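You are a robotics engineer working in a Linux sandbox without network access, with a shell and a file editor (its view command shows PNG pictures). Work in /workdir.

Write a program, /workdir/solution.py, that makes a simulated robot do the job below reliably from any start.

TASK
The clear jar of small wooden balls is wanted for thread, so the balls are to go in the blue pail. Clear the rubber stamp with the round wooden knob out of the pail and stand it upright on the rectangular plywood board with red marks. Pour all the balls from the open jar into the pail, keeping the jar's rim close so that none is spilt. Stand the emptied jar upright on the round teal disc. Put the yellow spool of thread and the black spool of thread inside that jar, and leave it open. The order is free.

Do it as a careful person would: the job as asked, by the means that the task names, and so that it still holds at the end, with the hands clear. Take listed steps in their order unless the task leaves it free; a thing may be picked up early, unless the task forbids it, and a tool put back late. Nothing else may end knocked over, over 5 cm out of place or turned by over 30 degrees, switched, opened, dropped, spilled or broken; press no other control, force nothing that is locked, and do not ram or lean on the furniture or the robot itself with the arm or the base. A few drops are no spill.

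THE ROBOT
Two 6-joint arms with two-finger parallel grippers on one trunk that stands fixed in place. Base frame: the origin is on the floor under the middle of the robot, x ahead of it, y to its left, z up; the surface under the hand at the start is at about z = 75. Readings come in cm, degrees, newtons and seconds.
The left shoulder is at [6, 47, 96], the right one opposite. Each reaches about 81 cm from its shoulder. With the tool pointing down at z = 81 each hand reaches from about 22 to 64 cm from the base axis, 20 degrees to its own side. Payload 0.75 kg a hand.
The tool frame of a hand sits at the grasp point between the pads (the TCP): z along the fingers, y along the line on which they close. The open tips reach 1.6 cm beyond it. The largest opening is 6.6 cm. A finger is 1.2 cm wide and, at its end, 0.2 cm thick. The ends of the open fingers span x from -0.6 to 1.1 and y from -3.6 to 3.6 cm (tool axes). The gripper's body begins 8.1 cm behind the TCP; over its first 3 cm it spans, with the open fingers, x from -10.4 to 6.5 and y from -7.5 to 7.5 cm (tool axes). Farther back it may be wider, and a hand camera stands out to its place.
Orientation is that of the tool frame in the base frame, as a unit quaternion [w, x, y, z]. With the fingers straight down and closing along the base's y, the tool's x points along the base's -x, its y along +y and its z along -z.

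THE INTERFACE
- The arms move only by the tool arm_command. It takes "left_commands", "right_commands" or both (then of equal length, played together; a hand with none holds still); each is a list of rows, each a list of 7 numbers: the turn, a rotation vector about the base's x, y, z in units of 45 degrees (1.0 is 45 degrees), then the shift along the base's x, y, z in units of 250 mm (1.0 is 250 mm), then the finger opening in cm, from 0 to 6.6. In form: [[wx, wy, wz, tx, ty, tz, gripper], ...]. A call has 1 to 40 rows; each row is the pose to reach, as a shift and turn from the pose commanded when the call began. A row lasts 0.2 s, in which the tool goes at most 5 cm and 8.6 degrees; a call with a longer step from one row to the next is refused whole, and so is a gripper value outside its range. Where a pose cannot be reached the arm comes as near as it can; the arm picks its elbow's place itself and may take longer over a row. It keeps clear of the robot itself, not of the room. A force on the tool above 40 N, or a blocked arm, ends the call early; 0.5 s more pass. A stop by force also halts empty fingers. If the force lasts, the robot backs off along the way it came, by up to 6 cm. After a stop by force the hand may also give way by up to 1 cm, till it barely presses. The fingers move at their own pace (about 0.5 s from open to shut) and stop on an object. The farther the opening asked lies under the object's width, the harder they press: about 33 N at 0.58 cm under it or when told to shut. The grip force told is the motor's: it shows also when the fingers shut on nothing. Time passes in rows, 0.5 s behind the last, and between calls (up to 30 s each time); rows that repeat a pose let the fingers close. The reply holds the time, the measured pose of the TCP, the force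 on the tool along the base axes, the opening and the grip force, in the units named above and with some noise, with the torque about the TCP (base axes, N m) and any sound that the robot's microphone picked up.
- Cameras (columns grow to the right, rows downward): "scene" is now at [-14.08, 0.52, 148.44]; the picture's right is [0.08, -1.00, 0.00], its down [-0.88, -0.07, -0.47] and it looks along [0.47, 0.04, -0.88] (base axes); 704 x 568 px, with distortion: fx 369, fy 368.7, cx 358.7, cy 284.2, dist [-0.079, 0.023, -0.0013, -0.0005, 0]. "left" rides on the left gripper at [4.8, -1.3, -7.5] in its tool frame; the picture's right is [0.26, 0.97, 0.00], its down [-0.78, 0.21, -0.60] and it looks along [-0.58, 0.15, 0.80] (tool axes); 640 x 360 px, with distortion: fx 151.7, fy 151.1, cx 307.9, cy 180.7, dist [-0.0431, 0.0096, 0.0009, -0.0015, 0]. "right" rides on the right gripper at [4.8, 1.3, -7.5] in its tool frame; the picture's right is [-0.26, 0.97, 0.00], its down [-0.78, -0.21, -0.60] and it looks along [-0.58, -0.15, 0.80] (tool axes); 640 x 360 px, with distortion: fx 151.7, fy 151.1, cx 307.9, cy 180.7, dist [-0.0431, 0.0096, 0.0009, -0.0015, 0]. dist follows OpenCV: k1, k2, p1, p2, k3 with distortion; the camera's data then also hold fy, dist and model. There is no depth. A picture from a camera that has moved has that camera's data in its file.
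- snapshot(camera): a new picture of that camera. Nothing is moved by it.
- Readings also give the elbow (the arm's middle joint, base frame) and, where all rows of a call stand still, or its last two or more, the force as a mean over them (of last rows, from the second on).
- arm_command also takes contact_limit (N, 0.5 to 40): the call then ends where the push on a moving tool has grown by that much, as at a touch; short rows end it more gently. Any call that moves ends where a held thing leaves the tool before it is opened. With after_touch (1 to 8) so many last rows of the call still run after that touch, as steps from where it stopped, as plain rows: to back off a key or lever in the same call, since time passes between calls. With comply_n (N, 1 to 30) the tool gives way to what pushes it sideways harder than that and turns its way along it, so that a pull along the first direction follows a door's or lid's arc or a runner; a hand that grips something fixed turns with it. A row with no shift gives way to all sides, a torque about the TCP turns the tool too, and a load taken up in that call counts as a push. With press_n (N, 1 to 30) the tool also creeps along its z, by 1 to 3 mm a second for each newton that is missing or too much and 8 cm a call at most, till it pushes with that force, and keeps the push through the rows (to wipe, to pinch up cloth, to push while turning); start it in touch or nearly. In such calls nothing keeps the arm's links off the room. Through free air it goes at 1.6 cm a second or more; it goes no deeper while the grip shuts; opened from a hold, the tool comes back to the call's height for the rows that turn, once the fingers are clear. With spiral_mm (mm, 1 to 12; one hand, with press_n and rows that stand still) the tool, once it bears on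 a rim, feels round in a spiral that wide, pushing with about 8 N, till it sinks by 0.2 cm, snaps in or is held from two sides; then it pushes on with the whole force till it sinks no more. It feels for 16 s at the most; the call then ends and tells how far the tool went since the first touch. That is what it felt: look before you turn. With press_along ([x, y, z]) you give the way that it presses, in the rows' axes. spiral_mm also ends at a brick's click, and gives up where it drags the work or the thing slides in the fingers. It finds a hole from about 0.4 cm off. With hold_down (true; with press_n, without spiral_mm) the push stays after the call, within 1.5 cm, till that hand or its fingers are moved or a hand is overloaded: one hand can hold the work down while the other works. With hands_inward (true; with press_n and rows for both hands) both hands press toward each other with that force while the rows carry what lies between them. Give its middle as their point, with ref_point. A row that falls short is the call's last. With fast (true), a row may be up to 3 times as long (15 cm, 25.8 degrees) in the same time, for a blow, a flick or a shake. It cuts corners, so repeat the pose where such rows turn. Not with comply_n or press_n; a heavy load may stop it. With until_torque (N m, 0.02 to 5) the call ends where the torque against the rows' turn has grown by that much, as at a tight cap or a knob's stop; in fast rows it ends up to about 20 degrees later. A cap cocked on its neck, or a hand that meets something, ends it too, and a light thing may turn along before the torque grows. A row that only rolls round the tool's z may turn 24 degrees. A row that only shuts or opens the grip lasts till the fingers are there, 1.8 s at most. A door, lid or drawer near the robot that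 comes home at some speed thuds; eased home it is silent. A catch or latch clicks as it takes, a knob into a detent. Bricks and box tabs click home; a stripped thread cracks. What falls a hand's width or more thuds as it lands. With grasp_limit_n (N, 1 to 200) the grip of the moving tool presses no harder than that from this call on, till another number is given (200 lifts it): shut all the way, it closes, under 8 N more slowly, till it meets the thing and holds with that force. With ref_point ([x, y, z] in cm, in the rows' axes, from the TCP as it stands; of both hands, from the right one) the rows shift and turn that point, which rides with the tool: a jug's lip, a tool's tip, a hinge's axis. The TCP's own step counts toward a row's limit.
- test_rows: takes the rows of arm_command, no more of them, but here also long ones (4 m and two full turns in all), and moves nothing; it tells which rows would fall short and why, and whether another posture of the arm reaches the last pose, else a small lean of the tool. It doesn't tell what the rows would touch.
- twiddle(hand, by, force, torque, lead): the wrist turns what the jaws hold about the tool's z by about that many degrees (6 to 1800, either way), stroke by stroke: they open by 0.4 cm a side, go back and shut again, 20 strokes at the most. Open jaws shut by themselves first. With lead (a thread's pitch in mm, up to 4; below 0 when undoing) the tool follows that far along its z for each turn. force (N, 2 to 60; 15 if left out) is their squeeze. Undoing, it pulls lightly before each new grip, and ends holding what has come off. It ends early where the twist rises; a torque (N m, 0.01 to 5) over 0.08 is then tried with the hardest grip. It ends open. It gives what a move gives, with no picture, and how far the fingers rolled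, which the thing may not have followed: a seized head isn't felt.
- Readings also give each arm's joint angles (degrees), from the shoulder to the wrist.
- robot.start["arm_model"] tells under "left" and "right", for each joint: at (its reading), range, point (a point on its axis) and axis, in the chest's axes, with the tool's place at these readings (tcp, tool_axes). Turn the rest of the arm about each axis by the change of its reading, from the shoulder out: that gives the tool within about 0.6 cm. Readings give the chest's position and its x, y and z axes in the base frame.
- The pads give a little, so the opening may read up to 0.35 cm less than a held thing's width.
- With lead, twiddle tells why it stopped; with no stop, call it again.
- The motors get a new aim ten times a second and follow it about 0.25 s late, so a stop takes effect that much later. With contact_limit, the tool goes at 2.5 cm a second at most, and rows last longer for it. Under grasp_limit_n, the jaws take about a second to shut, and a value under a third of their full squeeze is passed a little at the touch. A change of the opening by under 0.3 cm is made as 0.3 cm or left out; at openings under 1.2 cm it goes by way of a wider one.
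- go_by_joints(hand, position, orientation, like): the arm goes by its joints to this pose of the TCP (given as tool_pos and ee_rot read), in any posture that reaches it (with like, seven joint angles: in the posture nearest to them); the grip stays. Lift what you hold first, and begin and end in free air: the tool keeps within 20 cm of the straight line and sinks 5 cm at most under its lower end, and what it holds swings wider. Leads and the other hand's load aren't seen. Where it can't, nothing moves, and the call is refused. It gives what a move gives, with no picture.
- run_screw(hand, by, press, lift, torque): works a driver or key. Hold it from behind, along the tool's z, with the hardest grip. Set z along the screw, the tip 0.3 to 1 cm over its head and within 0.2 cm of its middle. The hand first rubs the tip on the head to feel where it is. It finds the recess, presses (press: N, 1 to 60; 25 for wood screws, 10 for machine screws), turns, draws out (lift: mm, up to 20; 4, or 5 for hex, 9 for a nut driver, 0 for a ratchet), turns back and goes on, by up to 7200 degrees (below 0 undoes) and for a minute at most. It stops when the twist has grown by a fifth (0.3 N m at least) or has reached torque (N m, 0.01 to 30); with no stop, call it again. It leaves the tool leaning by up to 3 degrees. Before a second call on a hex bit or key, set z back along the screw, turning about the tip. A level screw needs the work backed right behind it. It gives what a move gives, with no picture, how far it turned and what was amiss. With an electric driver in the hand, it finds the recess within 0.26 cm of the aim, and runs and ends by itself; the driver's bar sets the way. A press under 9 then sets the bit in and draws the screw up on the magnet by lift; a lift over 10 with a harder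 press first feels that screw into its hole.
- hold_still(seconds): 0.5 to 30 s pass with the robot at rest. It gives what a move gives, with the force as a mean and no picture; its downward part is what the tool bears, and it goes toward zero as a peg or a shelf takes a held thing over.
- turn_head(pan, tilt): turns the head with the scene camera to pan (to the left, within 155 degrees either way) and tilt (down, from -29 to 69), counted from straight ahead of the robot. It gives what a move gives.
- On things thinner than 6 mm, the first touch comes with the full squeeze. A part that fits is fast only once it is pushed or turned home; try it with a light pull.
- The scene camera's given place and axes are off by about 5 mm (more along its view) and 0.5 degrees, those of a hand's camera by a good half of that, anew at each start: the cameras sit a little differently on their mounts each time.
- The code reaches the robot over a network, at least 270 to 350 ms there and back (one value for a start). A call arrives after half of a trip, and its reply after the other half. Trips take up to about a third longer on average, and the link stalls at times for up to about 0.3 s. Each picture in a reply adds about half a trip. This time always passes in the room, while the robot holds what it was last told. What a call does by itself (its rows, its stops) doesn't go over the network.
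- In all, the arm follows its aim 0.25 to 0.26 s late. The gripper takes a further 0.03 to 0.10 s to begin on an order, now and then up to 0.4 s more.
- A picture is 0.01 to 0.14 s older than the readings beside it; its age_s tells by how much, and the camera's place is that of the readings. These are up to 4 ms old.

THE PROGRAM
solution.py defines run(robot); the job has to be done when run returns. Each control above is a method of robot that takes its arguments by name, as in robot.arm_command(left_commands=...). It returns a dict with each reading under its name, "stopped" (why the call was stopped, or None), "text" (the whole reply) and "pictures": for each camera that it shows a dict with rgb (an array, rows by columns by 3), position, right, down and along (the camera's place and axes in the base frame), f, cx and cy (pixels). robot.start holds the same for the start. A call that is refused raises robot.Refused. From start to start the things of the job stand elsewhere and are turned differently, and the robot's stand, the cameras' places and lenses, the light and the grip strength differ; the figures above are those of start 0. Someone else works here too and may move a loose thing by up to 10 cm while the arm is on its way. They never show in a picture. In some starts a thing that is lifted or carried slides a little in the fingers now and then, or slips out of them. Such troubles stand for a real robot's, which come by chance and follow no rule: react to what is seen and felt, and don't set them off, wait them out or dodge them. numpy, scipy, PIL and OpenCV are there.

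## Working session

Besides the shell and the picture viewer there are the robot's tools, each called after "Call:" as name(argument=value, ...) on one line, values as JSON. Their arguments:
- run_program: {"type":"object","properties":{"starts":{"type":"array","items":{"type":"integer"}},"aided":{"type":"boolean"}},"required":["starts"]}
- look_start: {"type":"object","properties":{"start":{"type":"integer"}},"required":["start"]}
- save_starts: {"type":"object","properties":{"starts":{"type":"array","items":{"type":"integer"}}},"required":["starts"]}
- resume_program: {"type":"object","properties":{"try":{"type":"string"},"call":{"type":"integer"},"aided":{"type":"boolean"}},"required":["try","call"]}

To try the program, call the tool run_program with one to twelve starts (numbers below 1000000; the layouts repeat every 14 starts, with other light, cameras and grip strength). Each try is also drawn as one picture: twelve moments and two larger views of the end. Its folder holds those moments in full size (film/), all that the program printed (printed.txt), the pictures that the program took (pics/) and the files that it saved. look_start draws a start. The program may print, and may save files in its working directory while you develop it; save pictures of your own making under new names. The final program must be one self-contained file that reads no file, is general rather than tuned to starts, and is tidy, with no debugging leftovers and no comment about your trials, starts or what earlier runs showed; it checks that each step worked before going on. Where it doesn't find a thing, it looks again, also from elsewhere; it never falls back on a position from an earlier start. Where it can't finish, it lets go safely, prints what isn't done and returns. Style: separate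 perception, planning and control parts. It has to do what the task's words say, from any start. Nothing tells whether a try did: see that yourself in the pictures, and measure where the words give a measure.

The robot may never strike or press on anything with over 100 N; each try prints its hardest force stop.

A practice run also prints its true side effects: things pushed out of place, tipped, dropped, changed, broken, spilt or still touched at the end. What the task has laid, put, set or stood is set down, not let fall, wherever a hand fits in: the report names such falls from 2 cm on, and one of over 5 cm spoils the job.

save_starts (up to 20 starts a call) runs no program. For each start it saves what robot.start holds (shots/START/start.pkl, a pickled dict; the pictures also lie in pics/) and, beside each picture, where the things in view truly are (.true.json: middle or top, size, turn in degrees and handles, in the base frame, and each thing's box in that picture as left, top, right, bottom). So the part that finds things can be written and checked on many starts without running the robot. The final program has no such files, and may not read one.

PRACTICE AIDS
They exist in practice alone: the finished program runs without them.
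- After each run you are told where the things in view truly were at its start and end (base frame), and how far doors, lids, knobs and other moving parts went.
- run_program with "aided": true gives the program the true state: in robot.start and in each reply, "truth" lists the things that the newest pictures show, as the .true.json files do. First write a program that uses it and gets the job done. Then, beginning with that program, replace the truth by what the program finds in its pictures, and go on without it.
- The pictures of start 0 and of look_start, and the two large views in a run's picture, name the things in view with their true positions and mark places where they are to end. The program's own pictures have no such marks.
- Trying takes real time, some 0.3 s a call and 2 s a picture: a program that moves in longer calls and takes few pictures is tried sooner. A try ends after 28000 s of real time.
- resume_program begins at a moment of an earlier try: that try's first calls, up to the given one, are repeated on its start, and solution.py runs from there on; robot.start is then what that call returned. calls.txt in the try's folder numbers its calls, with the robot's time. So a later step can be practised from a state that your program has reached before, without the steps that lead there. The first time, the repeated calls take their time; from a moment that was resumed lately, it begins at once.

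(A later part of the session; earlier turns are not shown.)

Call:
run_program(starts=[2,7,9,14,15,16,17,18,19,22,24,27], aided=true)

```text
start 2: the program ran to its end; ended at 116 s after 58 calls; force stops 0; side effects: none; picture: runs/019_start2/film.png
truly, at the start (base frame, cm): price stamp middle [36.5, 9.1, 79.3], turned -74.0 degrees; plywood offcut middle [45.9, 34.3, 75.3], turned 127.0 degrees; craft ball jar middle [48.3, -33.0, 79.0], turned -158.0 degrees; slop pail middle [36.5, 9.1, 83.5], turned -74.0 degrees; teal wooden round middle [33.9, -10.7, 75.2], turned 93.0 degrees; thread spool middle [37.8, -22.3, 77.1], turned 25.0 degrees; thread spool middle [49.8, -24.1, 77.1], turned 44.0 degrees
truly, at the end (base frame, cm): price stamp middle [45.3, 33.7, 79.5], turned -155.0 degrees; plywood offcut middle [45.7, 34.4, 75.3], turned 127.0 degrees; craft ball jar middle [48.3, -33.0, 79.0], turned -158.0 degrees; slop pail middle [36.4, 9.0, 83.5], turned -74.0 degrees; teal wooden round middle [33.9, -10.7, 75.2], turned 93.0 degrees; thread spool middle [37.8, -22.3, 77.1], turned 25.0 degrees; thread spool middle [49.8, -24.1, 77.1], turned 44.0 degrees; craft ball jar lid middle [40.0, -33.0, 75.6], turned -90.0 degrees; fairy light switch middle [57.2, 46.6, 77.0], slid to 0.0 (shut 0.0, open 0.6); battery box lid middle [57.3, 50.5, 76.9], turned to -0.0 degrees (shut 0.0, open 150.0)
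truly, parts that move: battery box lid turns from 0 (shut) to 150 (open) degrees: -0 at the start, -0 to -0 on the way, -0 at the end; fairy light switch slides from 0 (shut) to 6 (open) mm: 0 at the start, 0 to 0 on the way, 0 at the end
Setback: dropped on purpose.
stamp done
calls 58 real 268 s cpu 31 s

start 7: the program ran to its end; ended at 555 s after 302 calls; force stops 0; side effects: stamp tipped; stamp on the floor; stamp was dropped, not set down; picture: runs/019_start7/film.png
truly, at the start (base frame, cm): price stamp middle [36.5, 12.2, 79.3], turned -106.0 degrees; plywood offcut middle [41.0, 35.1, 75.3], turned 57.0 degrees; craft ball jar middle [50.2, -34.0, 79.0], turned -2.0 degrees; slop pail middle [36.5, 12.2, 83.5], turned -106.0 degrees; teal wooden round middle [40.3, -12.4, 75.2], turned -113.0 degrees; thread spool middle [29.2, -4.3, 77.1], turned -128.0 degrees; thread spool middle [33.7, -23.3, 77.1], turned -141.0 degrees; craft ball jar lid middle [40.0, -33.0, 75.6], turned -90.0 degrees
truly, at the end (base frame, cm): plywood offcut middle [41.0, 35.1, 75.3], turned 57.0 degrees; craft ball jar middle [50.2, -34.0, 79.0], turned -2.0 degrees; slop pail middle [36.5, 12.4, 83.5], turned -106.0 degrees; teal wooden round middle [40.3, -12.4, 75.2], turned -113.0 degrees; thread spool middle [39.9, 34.8, 77.7], turned -142.0 degrees; thread spool middle [33.7, -23.3, 77.1], turned -141.0 degrees; craft ball jar lid middle [40.0, -33.0, 75.6], turned -90.0 degrees; battery box lid middle [57.3, 50.5, 76.9], turned to -0.0 degrees (shut 0.0, open 150.0); fairy light battery box middle [57.5, 49.7, 75.9], turned -90.0 degrees
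truly, parts that move: battery box lid turns from 0 (shut) to 150 (open) degrees: -0 at the start, -0 to -0 on the way, -0 at the end; fairy light switch slides from 0 (shut) to 6 (open) mm: 0 at the start, 0 to 0 on the way, 0 at the end
Setback: dropped on purpose.
Setback: the stamp is no longer where it was.
Setback: the stamp is no longer where it was.
stamp done
calls 302 real 1070 s cpu 129 s

start 9: the program ran to its end; ended at 182 s after 77 calls; force stops 0; side effects: none; picture: runs/019_start9/film.png
truly, at the start (base frame, cm): price stamp middle [47.0, 7.0, 79.3], turned -90.0 degrees; plywood offcut middle [45.6, 31.6, 75.3], turned 59.0 degrees; craft ball jar middle [52.6, -23.4, 79.0], turned -174.0 degrees; slop pail middle [47.0, 7.0, 83.5], turned -90.0 degrees; teal wooden round middle [49.8, -12.1, 75.2], turned -95.0 degrees; thread spool middle [37.1, -21.9, 77.1], turned 11.0 degrees; thread spool middle [39.5, -12.2, 77.1], turned -77.0 degrees
truly, at the end (base frame, cm): price stamp middle [46.0, 31.0, 79.5], turned 176.0 degrees; plywood offcut middle [45.7, 31.6, 75.3], turned 59.0 degrees; craft ball jar middle [52.6, -23.4, 79.0], turned -174.0 degrees; slop pail middle [47.0, 7.1, 83.5], turned -90.0 degrees; teal wooden round middle [49.8, -12.1, 75.2], turned -95.0 degrees; thread spool middle [37.1, -21.9, 77.1], turned 11.0 degrees; thread spool middle [39.5, -12.2, 77.1], turned -77.0 degrees; craft ball jar lid middle [45.0, -33.0, 75.6], turned -90.0 degrees
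truly, parts that move: battery box lid turns from 0 (shut) to 150 (open) degrees: -0 at the start, -0 to -0 on the way, -0 at the end; fairy light switch slides from 0 (shut) to 6 (open) mm: 0 at the start, 0 to 0 on the way, 0 at the end
Setback: dropped on purpose.
stamp done
calls 77 real 409 s cpu 60 s

start 14: the program ran to its end; ended at 160 s after 69 calls; force stops 0; side effects: none; picture: runs/019_start14/film.png
truly, at the start (base frame, cm): price stamp middle [33.3, 2.9, 79.3], turned 14.0 degrees; plywood offcut middle [38.2, 24.9, 75.3], turned -58.0 degrees; craft ball jar middle [44.6, -37.4, 79.0], turned 88.0 degrees; slop pail middle [33.3, 2.9, 83.5], turned 14.0 degrees; teal wooden round middle [40.1, -15.0, 75.2], turned 83.0 degrees; thread spool middle [29.7, -14.0, 77.1], turned 68.0 degrees; thread spool middle [37.5, -30.6, 77.1], turned -92.0 degrees; craft ball jar lid middle [35.0, -38.0, 75.6], turned -90.0 degrees
truly, at the end (base frame, cm): price stamp middle [38.2, 23.8, 79.5], turned -172.0 degrees; plywood offcut middle [38.3, 24.9, 75.3], turned -58.0 degrees; craft ball jar middle [44.6, -37.4, 79.0], turned 88.0 degrees; slop pail middle [33.1, 3.0, 83.5], turned 14.0 degrees; teal wooden round middle [40.1, -15.0, 75.2], turned 83.0 degrees; thread spool middle [29.7, -14.0, 77.1], turned 68.0 degrees; thread spool middle [37.5, -30.6, 77.1], turned -92.0 degrees; craft ball jar lid middle [35.0, -38.0, 75.6], turned -90.0 degrees; battery box lid middle [52.3, 45.5, 76.9], turned to -0.0 degrees (shut 0.0, open 150.0); fairy light switch middle [52.2, 41.6, 77.0], slid to 0.0 (shut 0.0, open 0.6); fairy light battery box middle [52.5, 44.7, 75.9], turned -90.0 degrees; white marker cap middle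 [53.2, -41.3, 75.8], turned 2.0 degrees
truly, parts that move: battery box lid turns from 0 (shut) to 150 (open) degrees: -0 at the start, -0 to -0 on the way, -0 at the end; fairy light switch slides from 0 (shut) to 6 (open) mm: 0 at the start, 0 to 0 on the way, 0 at the end
Setback: dropped on purpose.
stamp done
calls 69 real 379 s cpu 49 s

start 15: the program ran to its end; ended at 122 s after 57 calls; force stops 0; side effects: none; picture: runs/019_start15/film.png
truly, at the start (base frame, cm): price stamp middle [41.7, 8.9, 79.3], turned 4.0 degrees; plywood offcut middle [43.2, 33.9, 75.3], turned 38.0 degrees; craft ball jar middle [54.5, -20.1, 79.0], turned -83.0 degrees; slop pail middle [41.7, 8.9, 83.5], turned 4.0 degrees; teal wooden round middle [45.5, -8.3, 75.2], turned -1.0 degrees; thread spool middle [37.4, -8.0, 77.1], turned -150.0 degrees; thread spool middle [41.5, -21.0, 77.1], turned 27.0 degrees
truly, at the end (base frame, cm): price stamp middle [42.7, 33.4, 79.5], turned -80.0 degrees; plywood offcut middle [43.2, 33.9, 75.3], turned 38.0 degrees; craft ball jar middle [54.5, -20.1, 79.0], turned -83.0 degrees; slop pail middle [41.6, 9.0, 83.5], turned 4.0 degrees; teal wooden round middle [45.5, -8.3, 75.2], turned -1.0 degrees; thread spool middle [37.4, -8.0, 77.1], turned -150.0 degrees; thread spool middle [41.5, -21.0, 77.1], turned 27.0 degrees; craft ball jar lid middle [45.0, -28.0, 75.6], turned -90.0 degrees
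truly, parts that move: battery box lid turns from 0 (shut) to 150 (open) degrees: -0 at the start, -0 to -0 on the way, -0 at the end
Setback: dropped on purpose.
stamp done
calls 57 real 262 s cpu 29 s

start 16: the program ran to its end; ended at 688 s after 220 calls; force stops 0; side effects: stamp tipped; stamp was dropped, not set down; picture: runs/019_start16/film.png
truly, at the start (base frame, cm): price stamp middle [36.5, 9.1, 79.3], turned -74.0 degrees; plywood offcut middle [45.9, 34.3, 75.3], turned 127.0 degrees; craft ball jar middle [48.3, -33.0, 79.0], turned -158.0 degrees; slop pail middle [36.5, 9.1, 83.5], turned -74.0 degrees; teal wooden round middle [33.9, -10.7, 75.2], turned 93.0 degrees; thread spool middle [37.8, -22.3, 77.1], turned 25.0 degrees; thread spool middle [49.8, -24.1, 77.1], turned 43.0 degrees; craft ball jar lid middle [40.0, -33.0, 75.6], turned -90.0 degrees
truly, at the end (base frame, cm): price stamp middle [60.5, 16.5, 76.8], turned 21.0 degrees; plywood offcut middle [45.9, 34.3, 75.3], turned 127.0 degrees; craft ball jar middle [48.3, -33.0, 79.0], turned -158.0 degrees; slop pail middle [36.4, 9.4, 83.5], turned -74.0 degrees; teal wooden round middle [33.9, -10.7, 75.2], turned 93.0 degrees; thread spool middle [37.8, -22.3, 77.1], turned 25.0 degrees; thread spool middle [49.8, -24.1, 77.1], turned 43.0 degrees; wooden bee middle [59.9, 14.7, 75.3], turned -147.0 degrees; wooden bee middle [56.5, 11.5, 75.3], turned 10.0 degrees; round paint brush middle [62.2, 12.5, 75.4], turned 1.0 degrees; wooden bee middle [57.5, 20.5, 75.3], turned -60.0 degrees; wooden plaque middle [67.5, 15.0, 75.3], turned -86.0 degrees; gold paint marker middle [58.9, 0.6, 75.7], turned -3.0 degrees; black paint marker middle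 [56.5, -1.4, 75.7], turned 3.0 degrees; bare hexagon tag middle [66.5, 1.5, 75.2], turned -110.0 degrees; flat paint brush middle [73.6, 12.5, 75.4], turned 0.0 degrees
truly, parts that move: battery box lid turns from 0 (shut) to 150 (open) degrees: -0 at the start, -0 to -0 on the way, -0 at the end; fairy light switch slides from 0 (shut) to 6 (open) mm: 0 at the start, 0 to 0 on the way, 0 at the end
Setback: dropped on purpose.
Setback: the stamp is not to be seen.
Setback: the stamp is not to be seen.
Setback: the stamp is not to be seen.
Setback: the stamp is no longer where it was.
Setback: the stamp is no longer where it was.
Setback: the stamp lies where the hand cannot stand it up.
Setback: the stamp is no longer where it was.
Setback: the stamp is no longer where it was.
Setback: the stamp is no longer where it was.
Setback: the stamp is no longer where it was.
STAMP NOT DONE
calls 220 real 1274 s cpu 302 s

start 17: the program ran to its end; ended at 260 s after 130 calls; force stops 0; side effects: none; picture: runs/019_start17/film.png
truly, at the start (base frame, cm): price stamp middle [42.0, 2.0, 79.3], turned -90.0 degrees; plywood offcut middle [37.7, 22.4, 75.3], turned 75.0 degrees; craft ball jar middle [46.7, -28.1, 79.0], turned 77.0 degrees; slop pail middle [42.0, 2.0, 83.5], turned -90.0 degrees; teal wooden round middle [46.0, -16.7, 75.2], turned -176.0 degrees; thread spool middle [29.4, -18.0, 77.1], turned 17.0 degrees; thread spool middle [33.5, -32.8, 77.1], turned 171.0 degrees
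truly, at the end (base frame, cm): price stamp middle [37.5, 21.6, 79.5], turned 160.0 degrees; plywood offcut middle [38.0, 22.2, 75.3], turned 75.0 degrees; craft ball jar middle [46.7, -28.1, 79.0], turned 77.0 degrees; slop pail middle [42.1, 1.5, 83.5], turned -92.0 degrees; teal wooden round middle [46.0, -16.7, 75.2], turned -176.0 degrees; thread spool middle [29.4, -18.0, 77.1], turned 17.0 degrees; thread spool middle [33.5, -32.8, 77.1], turned 171.0 degrees; craft ball jar lid middle [40.0, -38.0, 75.6], turned -90.0 degrees; battery box lid middle [57.3, 45.5, 76.9], turned to -0.0 degrees (shut 0.0, open 150.0); fairy light switch middle [57.2, 41.6, 77.0], slid to 0.0 (shut 0.0, open 0.6)
truly, parts that move: battery box lid turns from 0 (shut) to 150 (open) degrees: -0 at the start, -0 to -0 on the way, -0 at the end; fairy light switch slides from 0 (shut) to 6 (open) mm: 0 at the start, 0 to 0 on the way, 0 at the end
Setback: dropped on purpose.
stamp done
calls 130 real 547 s cpu 59 s

start 18: the program ran to its end; ended at 262 s after 58 calls; force stops 0; side effects: stamp was dropped, not set down; picture: runs/019_start18/film.png
truly, at the start (base frame, cm): price stamp middle [39.2, 17.2, 79.3], turned -85.0 degrees; plywood offcut middle [35.0, 40.4, 75.3], turned 52.0 degrees; craft ball jar middle [48.4, -17.0, 79.0], turned 175.0 degrees; slop pail middle [39.2, 17.2, 83.5], turned -85.0 degrees; teal wooden round middle [43.2, -6.6, 75.2], turned 88.0 degrees; thread spool middle [30.9, -10.1, 77.1], turned -15.0 degrees; thread spool middle [40.8, -18.5, 77.1], turned 53.0 degrees
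truly, at the end (base frame, cm): price stamp middle [34.1, 19.0, 79.4], turned -105.0 degrees; plywood offcut middle [35.0, 40.4, 75.3], turned 52.0 degrees; craft ball jar middle [48.4, -17.0, 79.0], turned 175.0 degrees; slop pail middle [39.0, 17.4, 83.5], turned -85.0 degrees; teal wooden round middle [43.2, -6.6, 75.2], turned 88.0 degrees; thread spool middle [30.9, -10.1, 77.1], turned -15.0 degrees; thread spool middle [40.8, -18.5, 77.1], turned 53.0 degrees; wooden bee middle [56.5, 16.5, 75.3], turned 10.0 degrees; wooden bee middle [57.5, 25.5, 75.3], turned -60.0 degrees; wooden bee middle [59.0, 21.0, 75.3], turned -140.0 degrees; black paint marker middle [56.5, 3.6, 75.7], turned 3.0 degrees; round paint brush middle [62.1, 17.5, 75.4], turned 1.0 degrees; gold paint marker middle [58.9, 5.6, 75.7], turned -3.0 degrees; wired gingham bow middle [59.3, 33.3, 75.6], turned -85.0 degrees; gold marker cap middle [58.6, 0.2, 75.8], turned -3.0 degrees; black marker cap middle [56.8, -1.8, 75.8], turned 3.0 degrees
truly, parts that move: fairy light switch slides from 0 (shut) to 6 (open) mm: 0 at the start, 0 to 0 on the way, 0 at the end; battery box lid turns from 0 (shut) to 150 (open) degrees: -0 at the start, -0 to -0 on the way, -0 at the end
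Setback: dropped on purpose.
Setback: the stamp lies where the hand cannot stand it up.
Setback: the stamp lies where the hand cannot stand it up.
Setback: the stamp lies where the hand cannot stand it up.
Setback: the stamp lies where the hand cannot stand it up.
Setback: the stamp lies where the hand cannot stand it up.
Setback: the stamp lies where the hand cannot stand it up.
Setback: the stamp lies where the hand cannot stand it up.
Setback: the stamp lies where the hand cannot stand it up.
Setback: the stamp lies where the hand cannot stand it up.
Setback: the stamp lies where the hand cannot stand it up.
STAMP NOT DONE
calls 58 real 628 s cpu 168 s

start 19: the program ran to its end; ended at 872 s after 257 calls; force stops 0; side effects: stamp tipped; stamp was dropped, not set down; picture: runs/019_start19/film.png
truly, at the start (base frame, cm): price stamp middle [40.6, 7.9, 79.3], turned 88.0 degrees; plywood offcut middle [46.5, 35.1, 75.3], turned -88.0 degrees; craft ball jar middle [54.6, -21.9, 79.0], turned -44.0 degrees; slop pail middle [40.6, 7.9, 83.5], turned 88.0 degrees; teal wooden round middle [50.9, -10.2, 75.2], turned -27.0 degrees; thread spool middle [39.8, -6.6, 77.1], turned -150.0 degrees; thread spool middle [35.3, -17.9, 77.1], turned 76.0 degrees; craft ball jar lid middle [45.0, -28.0, 75.6], turned -90.0 degrees
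truly, at the end (base frame, cm): price stamp middle [56.1, -0.8, 77.3], turned -78.0 degrees; plywood offcut middle [46.4, 35.3, 75.3], turned -88.0 degrees; craft ball jar middle [54.6, -21.9, 79.0], turned -44.0 degrees; slop pail middle [40.4, 7.7, 83.5], turned 88.0 degrees; teal wooden round middle [50.9, -10.2, 75.2], turned -27.0 degrees; thread spool middle [39.8, -6.6, 77.1], turned -150.0 degrees; thread spool middle [35.3, -17.9, 77.1], turned 76.0 degrees; black paint marker middle [61.5, 3.6, 75.7], turned 3.0 degrees; gold paint marker middle [63.9, 5.6, 75.7], turned -3.0 degrees; black marker cap middle [61.8, -1.8, 75.8], turned 3.0 degrees; gold marker cap middle [63.6, 0.2, 75.8], turned -3.0 degrees; wooden bee middle [61.5, 16.5, 75.3], turned 10.0 degrees; round paint brush middle [67.1, 17.5, 75.4], turned 1.0 degrees; bare hexagon tag middle [71.5, 6.5, 75.2], turned -110.0 degrees; wooden bee middle [64.0, 21.0, 75.3], turned -140.0 degrees; blue test paper middle [62.9, -11.3, 75.0], its own corners [[58.6, -5.8, 75.0], [59.0, -16.8, 75.0], [67.2, -16.0, 75.0], [66.8, -6.5, 75.0]], 100% lying open
truly, parts that move: battery box lid turns from 0 (shut) to 150 (open) degrees: -0 at the start, -0 to -0 on the way, -0 at the end; fairy light switch slides from 0 (shut) to 6 (open) mm: 0 at the start, 0 to 0 on the way, 0 at the end; decoupage glue bottle flip lid turns from 0 (shut) to 165 (open) degrees: -0 at the start, -0 to -0 on the way, -0 at the end; heat tool switch slides from 0 (shut) to 6 (open) mm: 0 at the start, 0 to 0 on the way, 0 at the end
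Setback: dropped on purpose.
Setback: the stamp is not to be seen.
Setback: the stamp is not to be seen.
Setback: the stamp is not to be seen.
Setback: the stamp lies where the hand cannot stand it up.
Setback: the stamp lies where the hand cannot stand it up.
Setback: the stamp lies where the hand cannot stand it up.
Setback: there is no room for the hand with the stamp.
Setback: there is no room for the hand with the stamp.
Setback: the stamp lies where the hand cannot stand it up.
Setback: the stamp lies where the hand cannot stand it up.
STAMP NOT DONE
calls 257 real 1567 s cpu 394 s

start 22: the program ran to its end; ended at 111 s after 53 calls; force stops 0; side effects: none; picture: runs/019_start22/film.png
truly, at the start (base frame, cm): price stamp middle [42.0, 7.0, 79.3], turned -90.0 degrees; plywood offcut middle [43.9, 35.1, 75.3], turned 100.0 degrees; craft ball jar middle [49.3, -29.3, 79.0], turned 57.0 degrees; slop pail middle [42.0, 7.0, 83.5], turned -90.0 degrees; teal wooden round middle [46.3, -10.5, 75.2], turned 165.0 degrees; thread spool middle [38.6, -24.5, 77.1], turned 2.0 degrees; thread spool middle [37.5, -7.1, 77.1], turned -54.0 degrees; craft ball jar lid middle [40.0, -33.0, 75.6], turned -90.0 degrees
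truly, at the end (base frame, cm): price stamp middle [43.9, 34.1, 79.5], turned -107.0 degrees; plywood offcut middle [43.9, 35.2, 75.3], turned 101.0 degrees; craft ball jar middle [49.3, -29.3, 79.0], turned 57.0 degrees; slop pail middle [41.8, 7.2, 83.5], turned -90.0 degrees; teal wooden round middle [46.3, -10.5, 75.2], turned 165.0 degrees; thread spool middle [38.6, -24.5, 77.1], turned 2.0 degrees; thread spool middle [37.5, -7.1, 77.1], turned -54.0 degrees; craft ball jar lid middle [40.0, -33.0, 75.6], turned -90.0 degrees; battery box lid middle [57.3, 50.5, 76.9], turned to -0.0 degrees (shut 0.0, open 150.0); fairy light battery box middle [57.5, 49.7, 75.9], turned -90.0 degrees
truly, parts that move: battery box lid turns from 0 (shut) to 150 (open) degrees: -0 at the start, -0 to -0 on the way, -0 at the end
Setback: dropped on purpose.
stamp done
calls 53 real 251 s cpu 30 s

start 24: the program ran to its end; ended at 236 s after 66 calls; force stops 0; side effects: stamp tipped; stamp was dropped, not set down; picture: runs/019_start24/film.png
truly, at the start (base frame, cm): price stamp middle [42.0, 12.0, 79.3], turned -90.0 degrees; plywood offcut middle [40.0, 39.3, 75.3], turned 14.0 degrees; craft ball jar middle [49.3, -32.7, 79.0], turned -20.0 degrees; slop pail middle [42.0, 12.0, 83.5], turned -90.0 degrees; teal wooden round middle [45.4, -5.3, 75.2], turned -84.0 degrees; thread spool middle [36.0, -4.7, 77.1], turned 161.0 degrees; thread spool middle [32.6, -16.2, 77.1], turned 131.0 degrees; craft ball jar lid middle [40.0, -28.0, 75.6], turned -90.0 degrees
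truly, at the end (base frame, cm): price stamp middle [52.9, 19.8, 76.6], turned 79.0 degrees; plywood offcut middle [40.0, 39.3, 75.3], turned 14.0 degrees; craft ball jar middle [49.3, -32.7, 79.0], turned -20.0 degrees; slop pail middle [41.8, 12.1, 83.5], turned -90.0 degrees; teal wooden round middle [45.4, -5.3, 75.2], turned -84.0 degrees; thread spool middle [36.0, -4.7, 77.1], turned 161.0 degrees; thread spool middle [32.6, -16.2, 77.1], turned 131.0 degrees; wooden bee middle [56.5, 16.5, 75.3], turned 10.0 degrees; wooden bee middle [59.0, 21.0, 75.3], turned -140.0 degrees; wooden bee middle [57.5, 25.5, 75.3], turned -60.0 degrees; round paint brush middle [62.1, 17.5, 75.4], turned 1.0 degrees; wooden plaque middle [67.5, 20.0, 75.3], turned -86.0 degrees; gold paint marker middle [58.9, 5.6, 75.7], turned -3.0 degrees; wired gingham bow middle [59.3, 33.3, 75.6], turned -85.0 degrees; black paint marker middle [56.5, 3.6, 75.7], turned 3.0 degrees; bare hexagon tag middle [66.5, 6.5, 75.2], turned -110.0 degrees
truly, parts that move: battery box lid turns from 0 (shut) to 150 (open) degrees: -0 at the start, -0 to -0 on the way, -0 at the end; fairy light switch slides from 0 (shut) to 6 (open) mm: 0 at the start, 0 to 0 on the way, 0 at the end
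Setback: dropped on purpose.
Setback: the stamp lies where the hand cannot stand it up.
Setback: the stamp lies where the hand cannot stand it up.
Setback: the stamp lies where the hand cannot stand it up.
Setback: the stamp lies where the hand cannot stand it up.
Setback: the stamp lies where the hand cannot stand it up.
Setback: the stamp lies where the hand cannot stand it up.
Setback: the stamp lies where the hand cannot stand it up.
Setback: the stamp lies where the hand cannot stand it up.
Setback: the stamp lies where the hand cannot stand it up.
Setback: the stamp lies where the hand cannot stand it up.
STAMP NOT DONE
calls 66 real 533 s cpu 101 s

start 27: the program ran to its end; ended at 266 s after 119 calls; force stops 0; side effects: bee tipped; bee was pushed out of place; picture: runs/019_start27/film.png
truly, at the start (base frame, cm): price stamp middle [32.6, 2.5, 79.3], turned 99.0 degrees; plywood offcut middle [40.6, 24.0, 75.3], turned 55.0 degrees; craft ball jar middle [45.4, -39.3, 79.0], turned -83.0 degrees; slop pail middle [32.6, 2.5, 83.5], turned 99.0 degrees; teal wooden round middle [42.2, -22.9, 75.2], turned 24.0 degrees; thread spool middle [29.4, -17.2, 77.1], turned 34.0 degrees; thread spool middle [28.8, -31.9, 77.1], turned 11.0 degrees; craft ball jar lid middle [35.0, -38.0, 75.6], turned -90.0 degrees
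truly, at the end (base frame, cm): price stamp middle [41.2, 24.8, 79.5], turned 59.0 degrees; plywood offcut middle [40.7, 23.9, 75.3], turned 55.0 degrees; craft ball jar middle [45.4, -39.3, 79.0], turned -83.0 degrees; slop pail middle [32.5, 2.7, 83.5], turned 99.0 degrees; teal wooden round middle [42.2, -22.9, 75.2], turned 24.0 degrees; thread spool middle [29.4, -17.2, 77.1], turned 34.0 degrees; thread spool middle [28.8, -31.9, 77.1], turned 11.0 degrees; craft ball jar lid middle [35.0, -38.0, 75.6], turned -90.0 degrees; battery box lid middle [52.3, 45.5, 76.9], turned to -0.0 degrees (shut 0.0, open 150.0); fairy light switch middle [52.2, 41.6, 77.0], slid to 0.0 (shut 0.0, open 0.6); fairy light battery box middle [52.5, 44.7, 75.9], turned -90.0 degrees; white marker cap middle [53.2, -41.3, 75.8], turned 2.0 degrees; white paint marker middle [53.0, -35.9, 75.7], turned 2.0 degrees
truly, parts that move: battery box lid turns from 0 (shut) to 150 (open) degrees: -0 at the start, -0 to -0 on the way, -0 at the end; fairy light switch slides from 0 (shut) to 6 (open) mm: 0 at the start, 0 to 0 on the way, 0 at the end
Setback: dropped on purpose.
Setback: the stamp is no longer where it was.
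Setback: the stamp is no longer where it was.
Setback: the stamp is no longer where it was.
stamp done
calls 119 real 547 s cpu 67 s
```

```bash
cd /workdir && for f in $(grep -l -i "slipped\|slid" runs/0{0[1-9],1[0-6]}_*/trace.txt 2>/dev/null); do echo "== $f"; grep -B3 -i "^Setback.*\(slipped\|slid\)" $f | grep -v "^--" | cut -c1-150 | grep -v hold_still | grep -v "^   \."; done 2>/dev/null | head -120
```

```text
== runs/009_start0/trace.txt
#61 t100 attempt/empty_jar/pour r 22 rows d[ 2.56 -2.03  2.07] g0.0 -> [ 33.9    4.79 102.93] F[ 3. 10.  1.] w4.41
#62 t101 attempt/empty_jar/pour r 3 rows d[ 0.78 -0.86  0.2 ] g0.0 -> [ 34.67   3.98 103.4 ] F[3. 8. 3.] w4.41
#63 t105 empty_jar/stand_jar/travel r 14 rows d[  1.04 -24.62 -16.69] g0.0 -> [ 35.7  -21.03  97.02] F[-1. -1. -4.] w0.0 stopped in row 12 (right hand
Setback: the jar slipped out of the fingers.
== runs/009_start8/trace.txt
#15 t24 take_stamp/grasp/set_opening l 2 rows d[0. 0. 0.] g0.0 -> [41.92  6.88 83.12] F[ 3. -3. -1.] w2.99
#16 clear_stamp/take_stamp/look snapshot left
#17 t26 clear_stamp/take_stamp/withdraw l 3 rows d[0. 0. 5.] g0.0 -> [41.72  7.12 86.57] F[-2.  2. -9.] w1.72
Setback: the stamp slipped out of the fingers.
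== runs/010_start14/trace.txt
#15 clear_stamp/take_stamp/look snapshot left
#16 t26 clear_stamp/take_stamp/withdraw l 3 rows d[0. 0. 5.] g0.0 -> [32.74  3.11 85.79] F[-2.  4. -9.] w3.17
#17 t27 clear_stamp/stand_stamp/travel l 15 rows d[ 6.17 21.24  8.41] g0.0 -> [32.92  3.   86.86] F[-1.  3. -1.] w0.0 stopped in row 1 (left hand): th
Setback: the stamp slipped out of the fingers.
== runs/010_start19/trace.txt
#13 t21 take_stamp/grasp/set_opening l 2 rows d[0. 0. 0.] g0.0 -> [41.15  8.07 82.58] F[-3.  3.  5.] w2.98
#14 clear_stamp/take_stamp/look snapshot left
#15 t24 clear_stamp/take_stamp/withdraw l 3 rows d[0. 0. 5.] g0.0 -> [40.74  8.55 85.13] F[-2.  3. -2.] w0.0 stopped in row 3 (left hand): the held th
Setback: the stamp slipped out of the fingers.
== runs/011_start11/trace.txt
Setback: balls stay in the jar.
#72 t157 look_around/park/travel r 20 rows d[ -5.61 -60.11  -0.32] g0.0 -> [ 43.83 -47.48 105.59] F[11.  2. -0.] w4.76
Setback: the jar has slid in the fingers.
== runs/011_start14/trace.txt
#92 t197 work/empty_jar/pour r 22 rows d[ 1.41  5.48 -4.73] g0.0 -> [ 31.4    5.5  101.58] F[2. 4. 4.] w5.06
#93 t201 work/empty_jar/pour r 12 rows d[ 3.98 -1.46  1.3 ] g0.0 -> [ 35.08   4.16 102.97] F[1. 4. 5.] w5.06
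Setback: the jar has slid in the fingers.
== runs/011_start19/trace.txt
#73 t151 empty_jar/pour/travel r 19 rows d[-2.2  56.39 -1.44] g0.0 -> [43.29  7.57 99.8 ] F[ -6. -16.   3.] w4.9
Setback: the jar has slid in the fingers.
== runs/012_start0/trace.txt
#15 t29 clear_stamp/take/withdraw l 4 rows d[0.   0.   6.75] g0.0 -> [32.72  3.35 86.79] F[-2.  2. -9.] w2.97
#16 t31 clear_stamp/stand_stamp/travel l 15 rows d[ 4.44 21.72  6.97] g0.0 -> [ 33.22   2.7  100.09] F[-4.  6. -3.] w0.0 stopped in row 5 (left hand):
Setback: the stamp slipped out of the fingers.
== runs/013_start0/trace.txt
#13 t71 take/grasp/set_opening l 2 rows d[0. 0. 0.] g0.0 -> [31.48  2.67 81.77] F[-0.  2.  6.] w2.91
#14 t74 raise_up/take/withdraw l 5 rows d[0.   0.   7.18] g0.0 -> [31.01  3.38 86.5 ] F[-7.  8. -2.] w0.0 stopped in row 5 (left hand): the held thing
Setback: the stamp slipped out of the fingers.
== runs/015_start23/trace.txt
#15 t36 take/grasp/set_opening l 2 rows d[0. 0. 0.] g0.0 -> [46.89  6.5  82.63] F[ 2. -2.  7.] w2.98
#16 t38 clear_stamp/take/withdraw l 4 rows d[0.   0.   6.66] g0.0 -> [46.51  7.01 86.27] F[-11.  12.  -2.] w0.0 stopped in row 4 (left hand): the held
Setback: the stamp slipped out of the fingers.
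== runs/016_start35/trace.txt
#12 t32 take/grasp/set_opening l 2 rows d[0. 0. 0.] g0.0 -> [36.33 11.84 82.64] F[-5.  4.  6.] w3.0
#13 t34 clear_stamp/take/withdraw l 4 rows d[0.   0.   6.45] g0.0 -> [35.99 12.26 87.02] F[ 3. -2.  2.] w0.0 stopped in row 4 (left hand): the held th
Setback: the stamp slipped out of the fingers.
#27 t69 take/grasp/set_opening l 2 rows d[0. 0. 0.] g0.0 -> [35.67 12.03 82.96] F[ 2. -2.  9.] w2.97
#28 t71 clear_stamp/take/withdraw l 4 rows d[0.   0.   6.53] g0.0 -> [35.25 12.53 87.39] F[ 3. -3.  1.] w0.0 stopped in row 4 (left hand): the held th
Setback: the stamp slipped out of the fingers.
== runs/016_start40/trace.txt
#49 t94 take_jar/grasp/set_opening r 2 rows d[0. 0. 0.] g0.0 -> [ 49.73 -34.62  80.26] F[-3. -2.  8.] w5.34
#50 t95 empty_jar/take_jar/withdraw r 3 rows d[0. 0. 5.] g0.0 -> [ 49.75 -34.62  83.89] F[ 10.   2. -13.] w5.41
Setback: the jar has slid in the fingers.
== runs/016_start46/trace.txt
#14 t34 take/grasp/set_opening l 2 rows d[0. 0. 0.] g0.0 -> [39.11 16.53 82.98] F[ 6. -7. 12.] w2.99
#15 t36 clear_stamp/take/withdraw l 4 rows d[0.   0.   6.45] g0.0 -> [38.48 17.   87.43] F[ 6. -6.  2.] w0.0 stopped in row 4 (left hand): the held th
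Setback: the stamp slipped out of the fingers.
```

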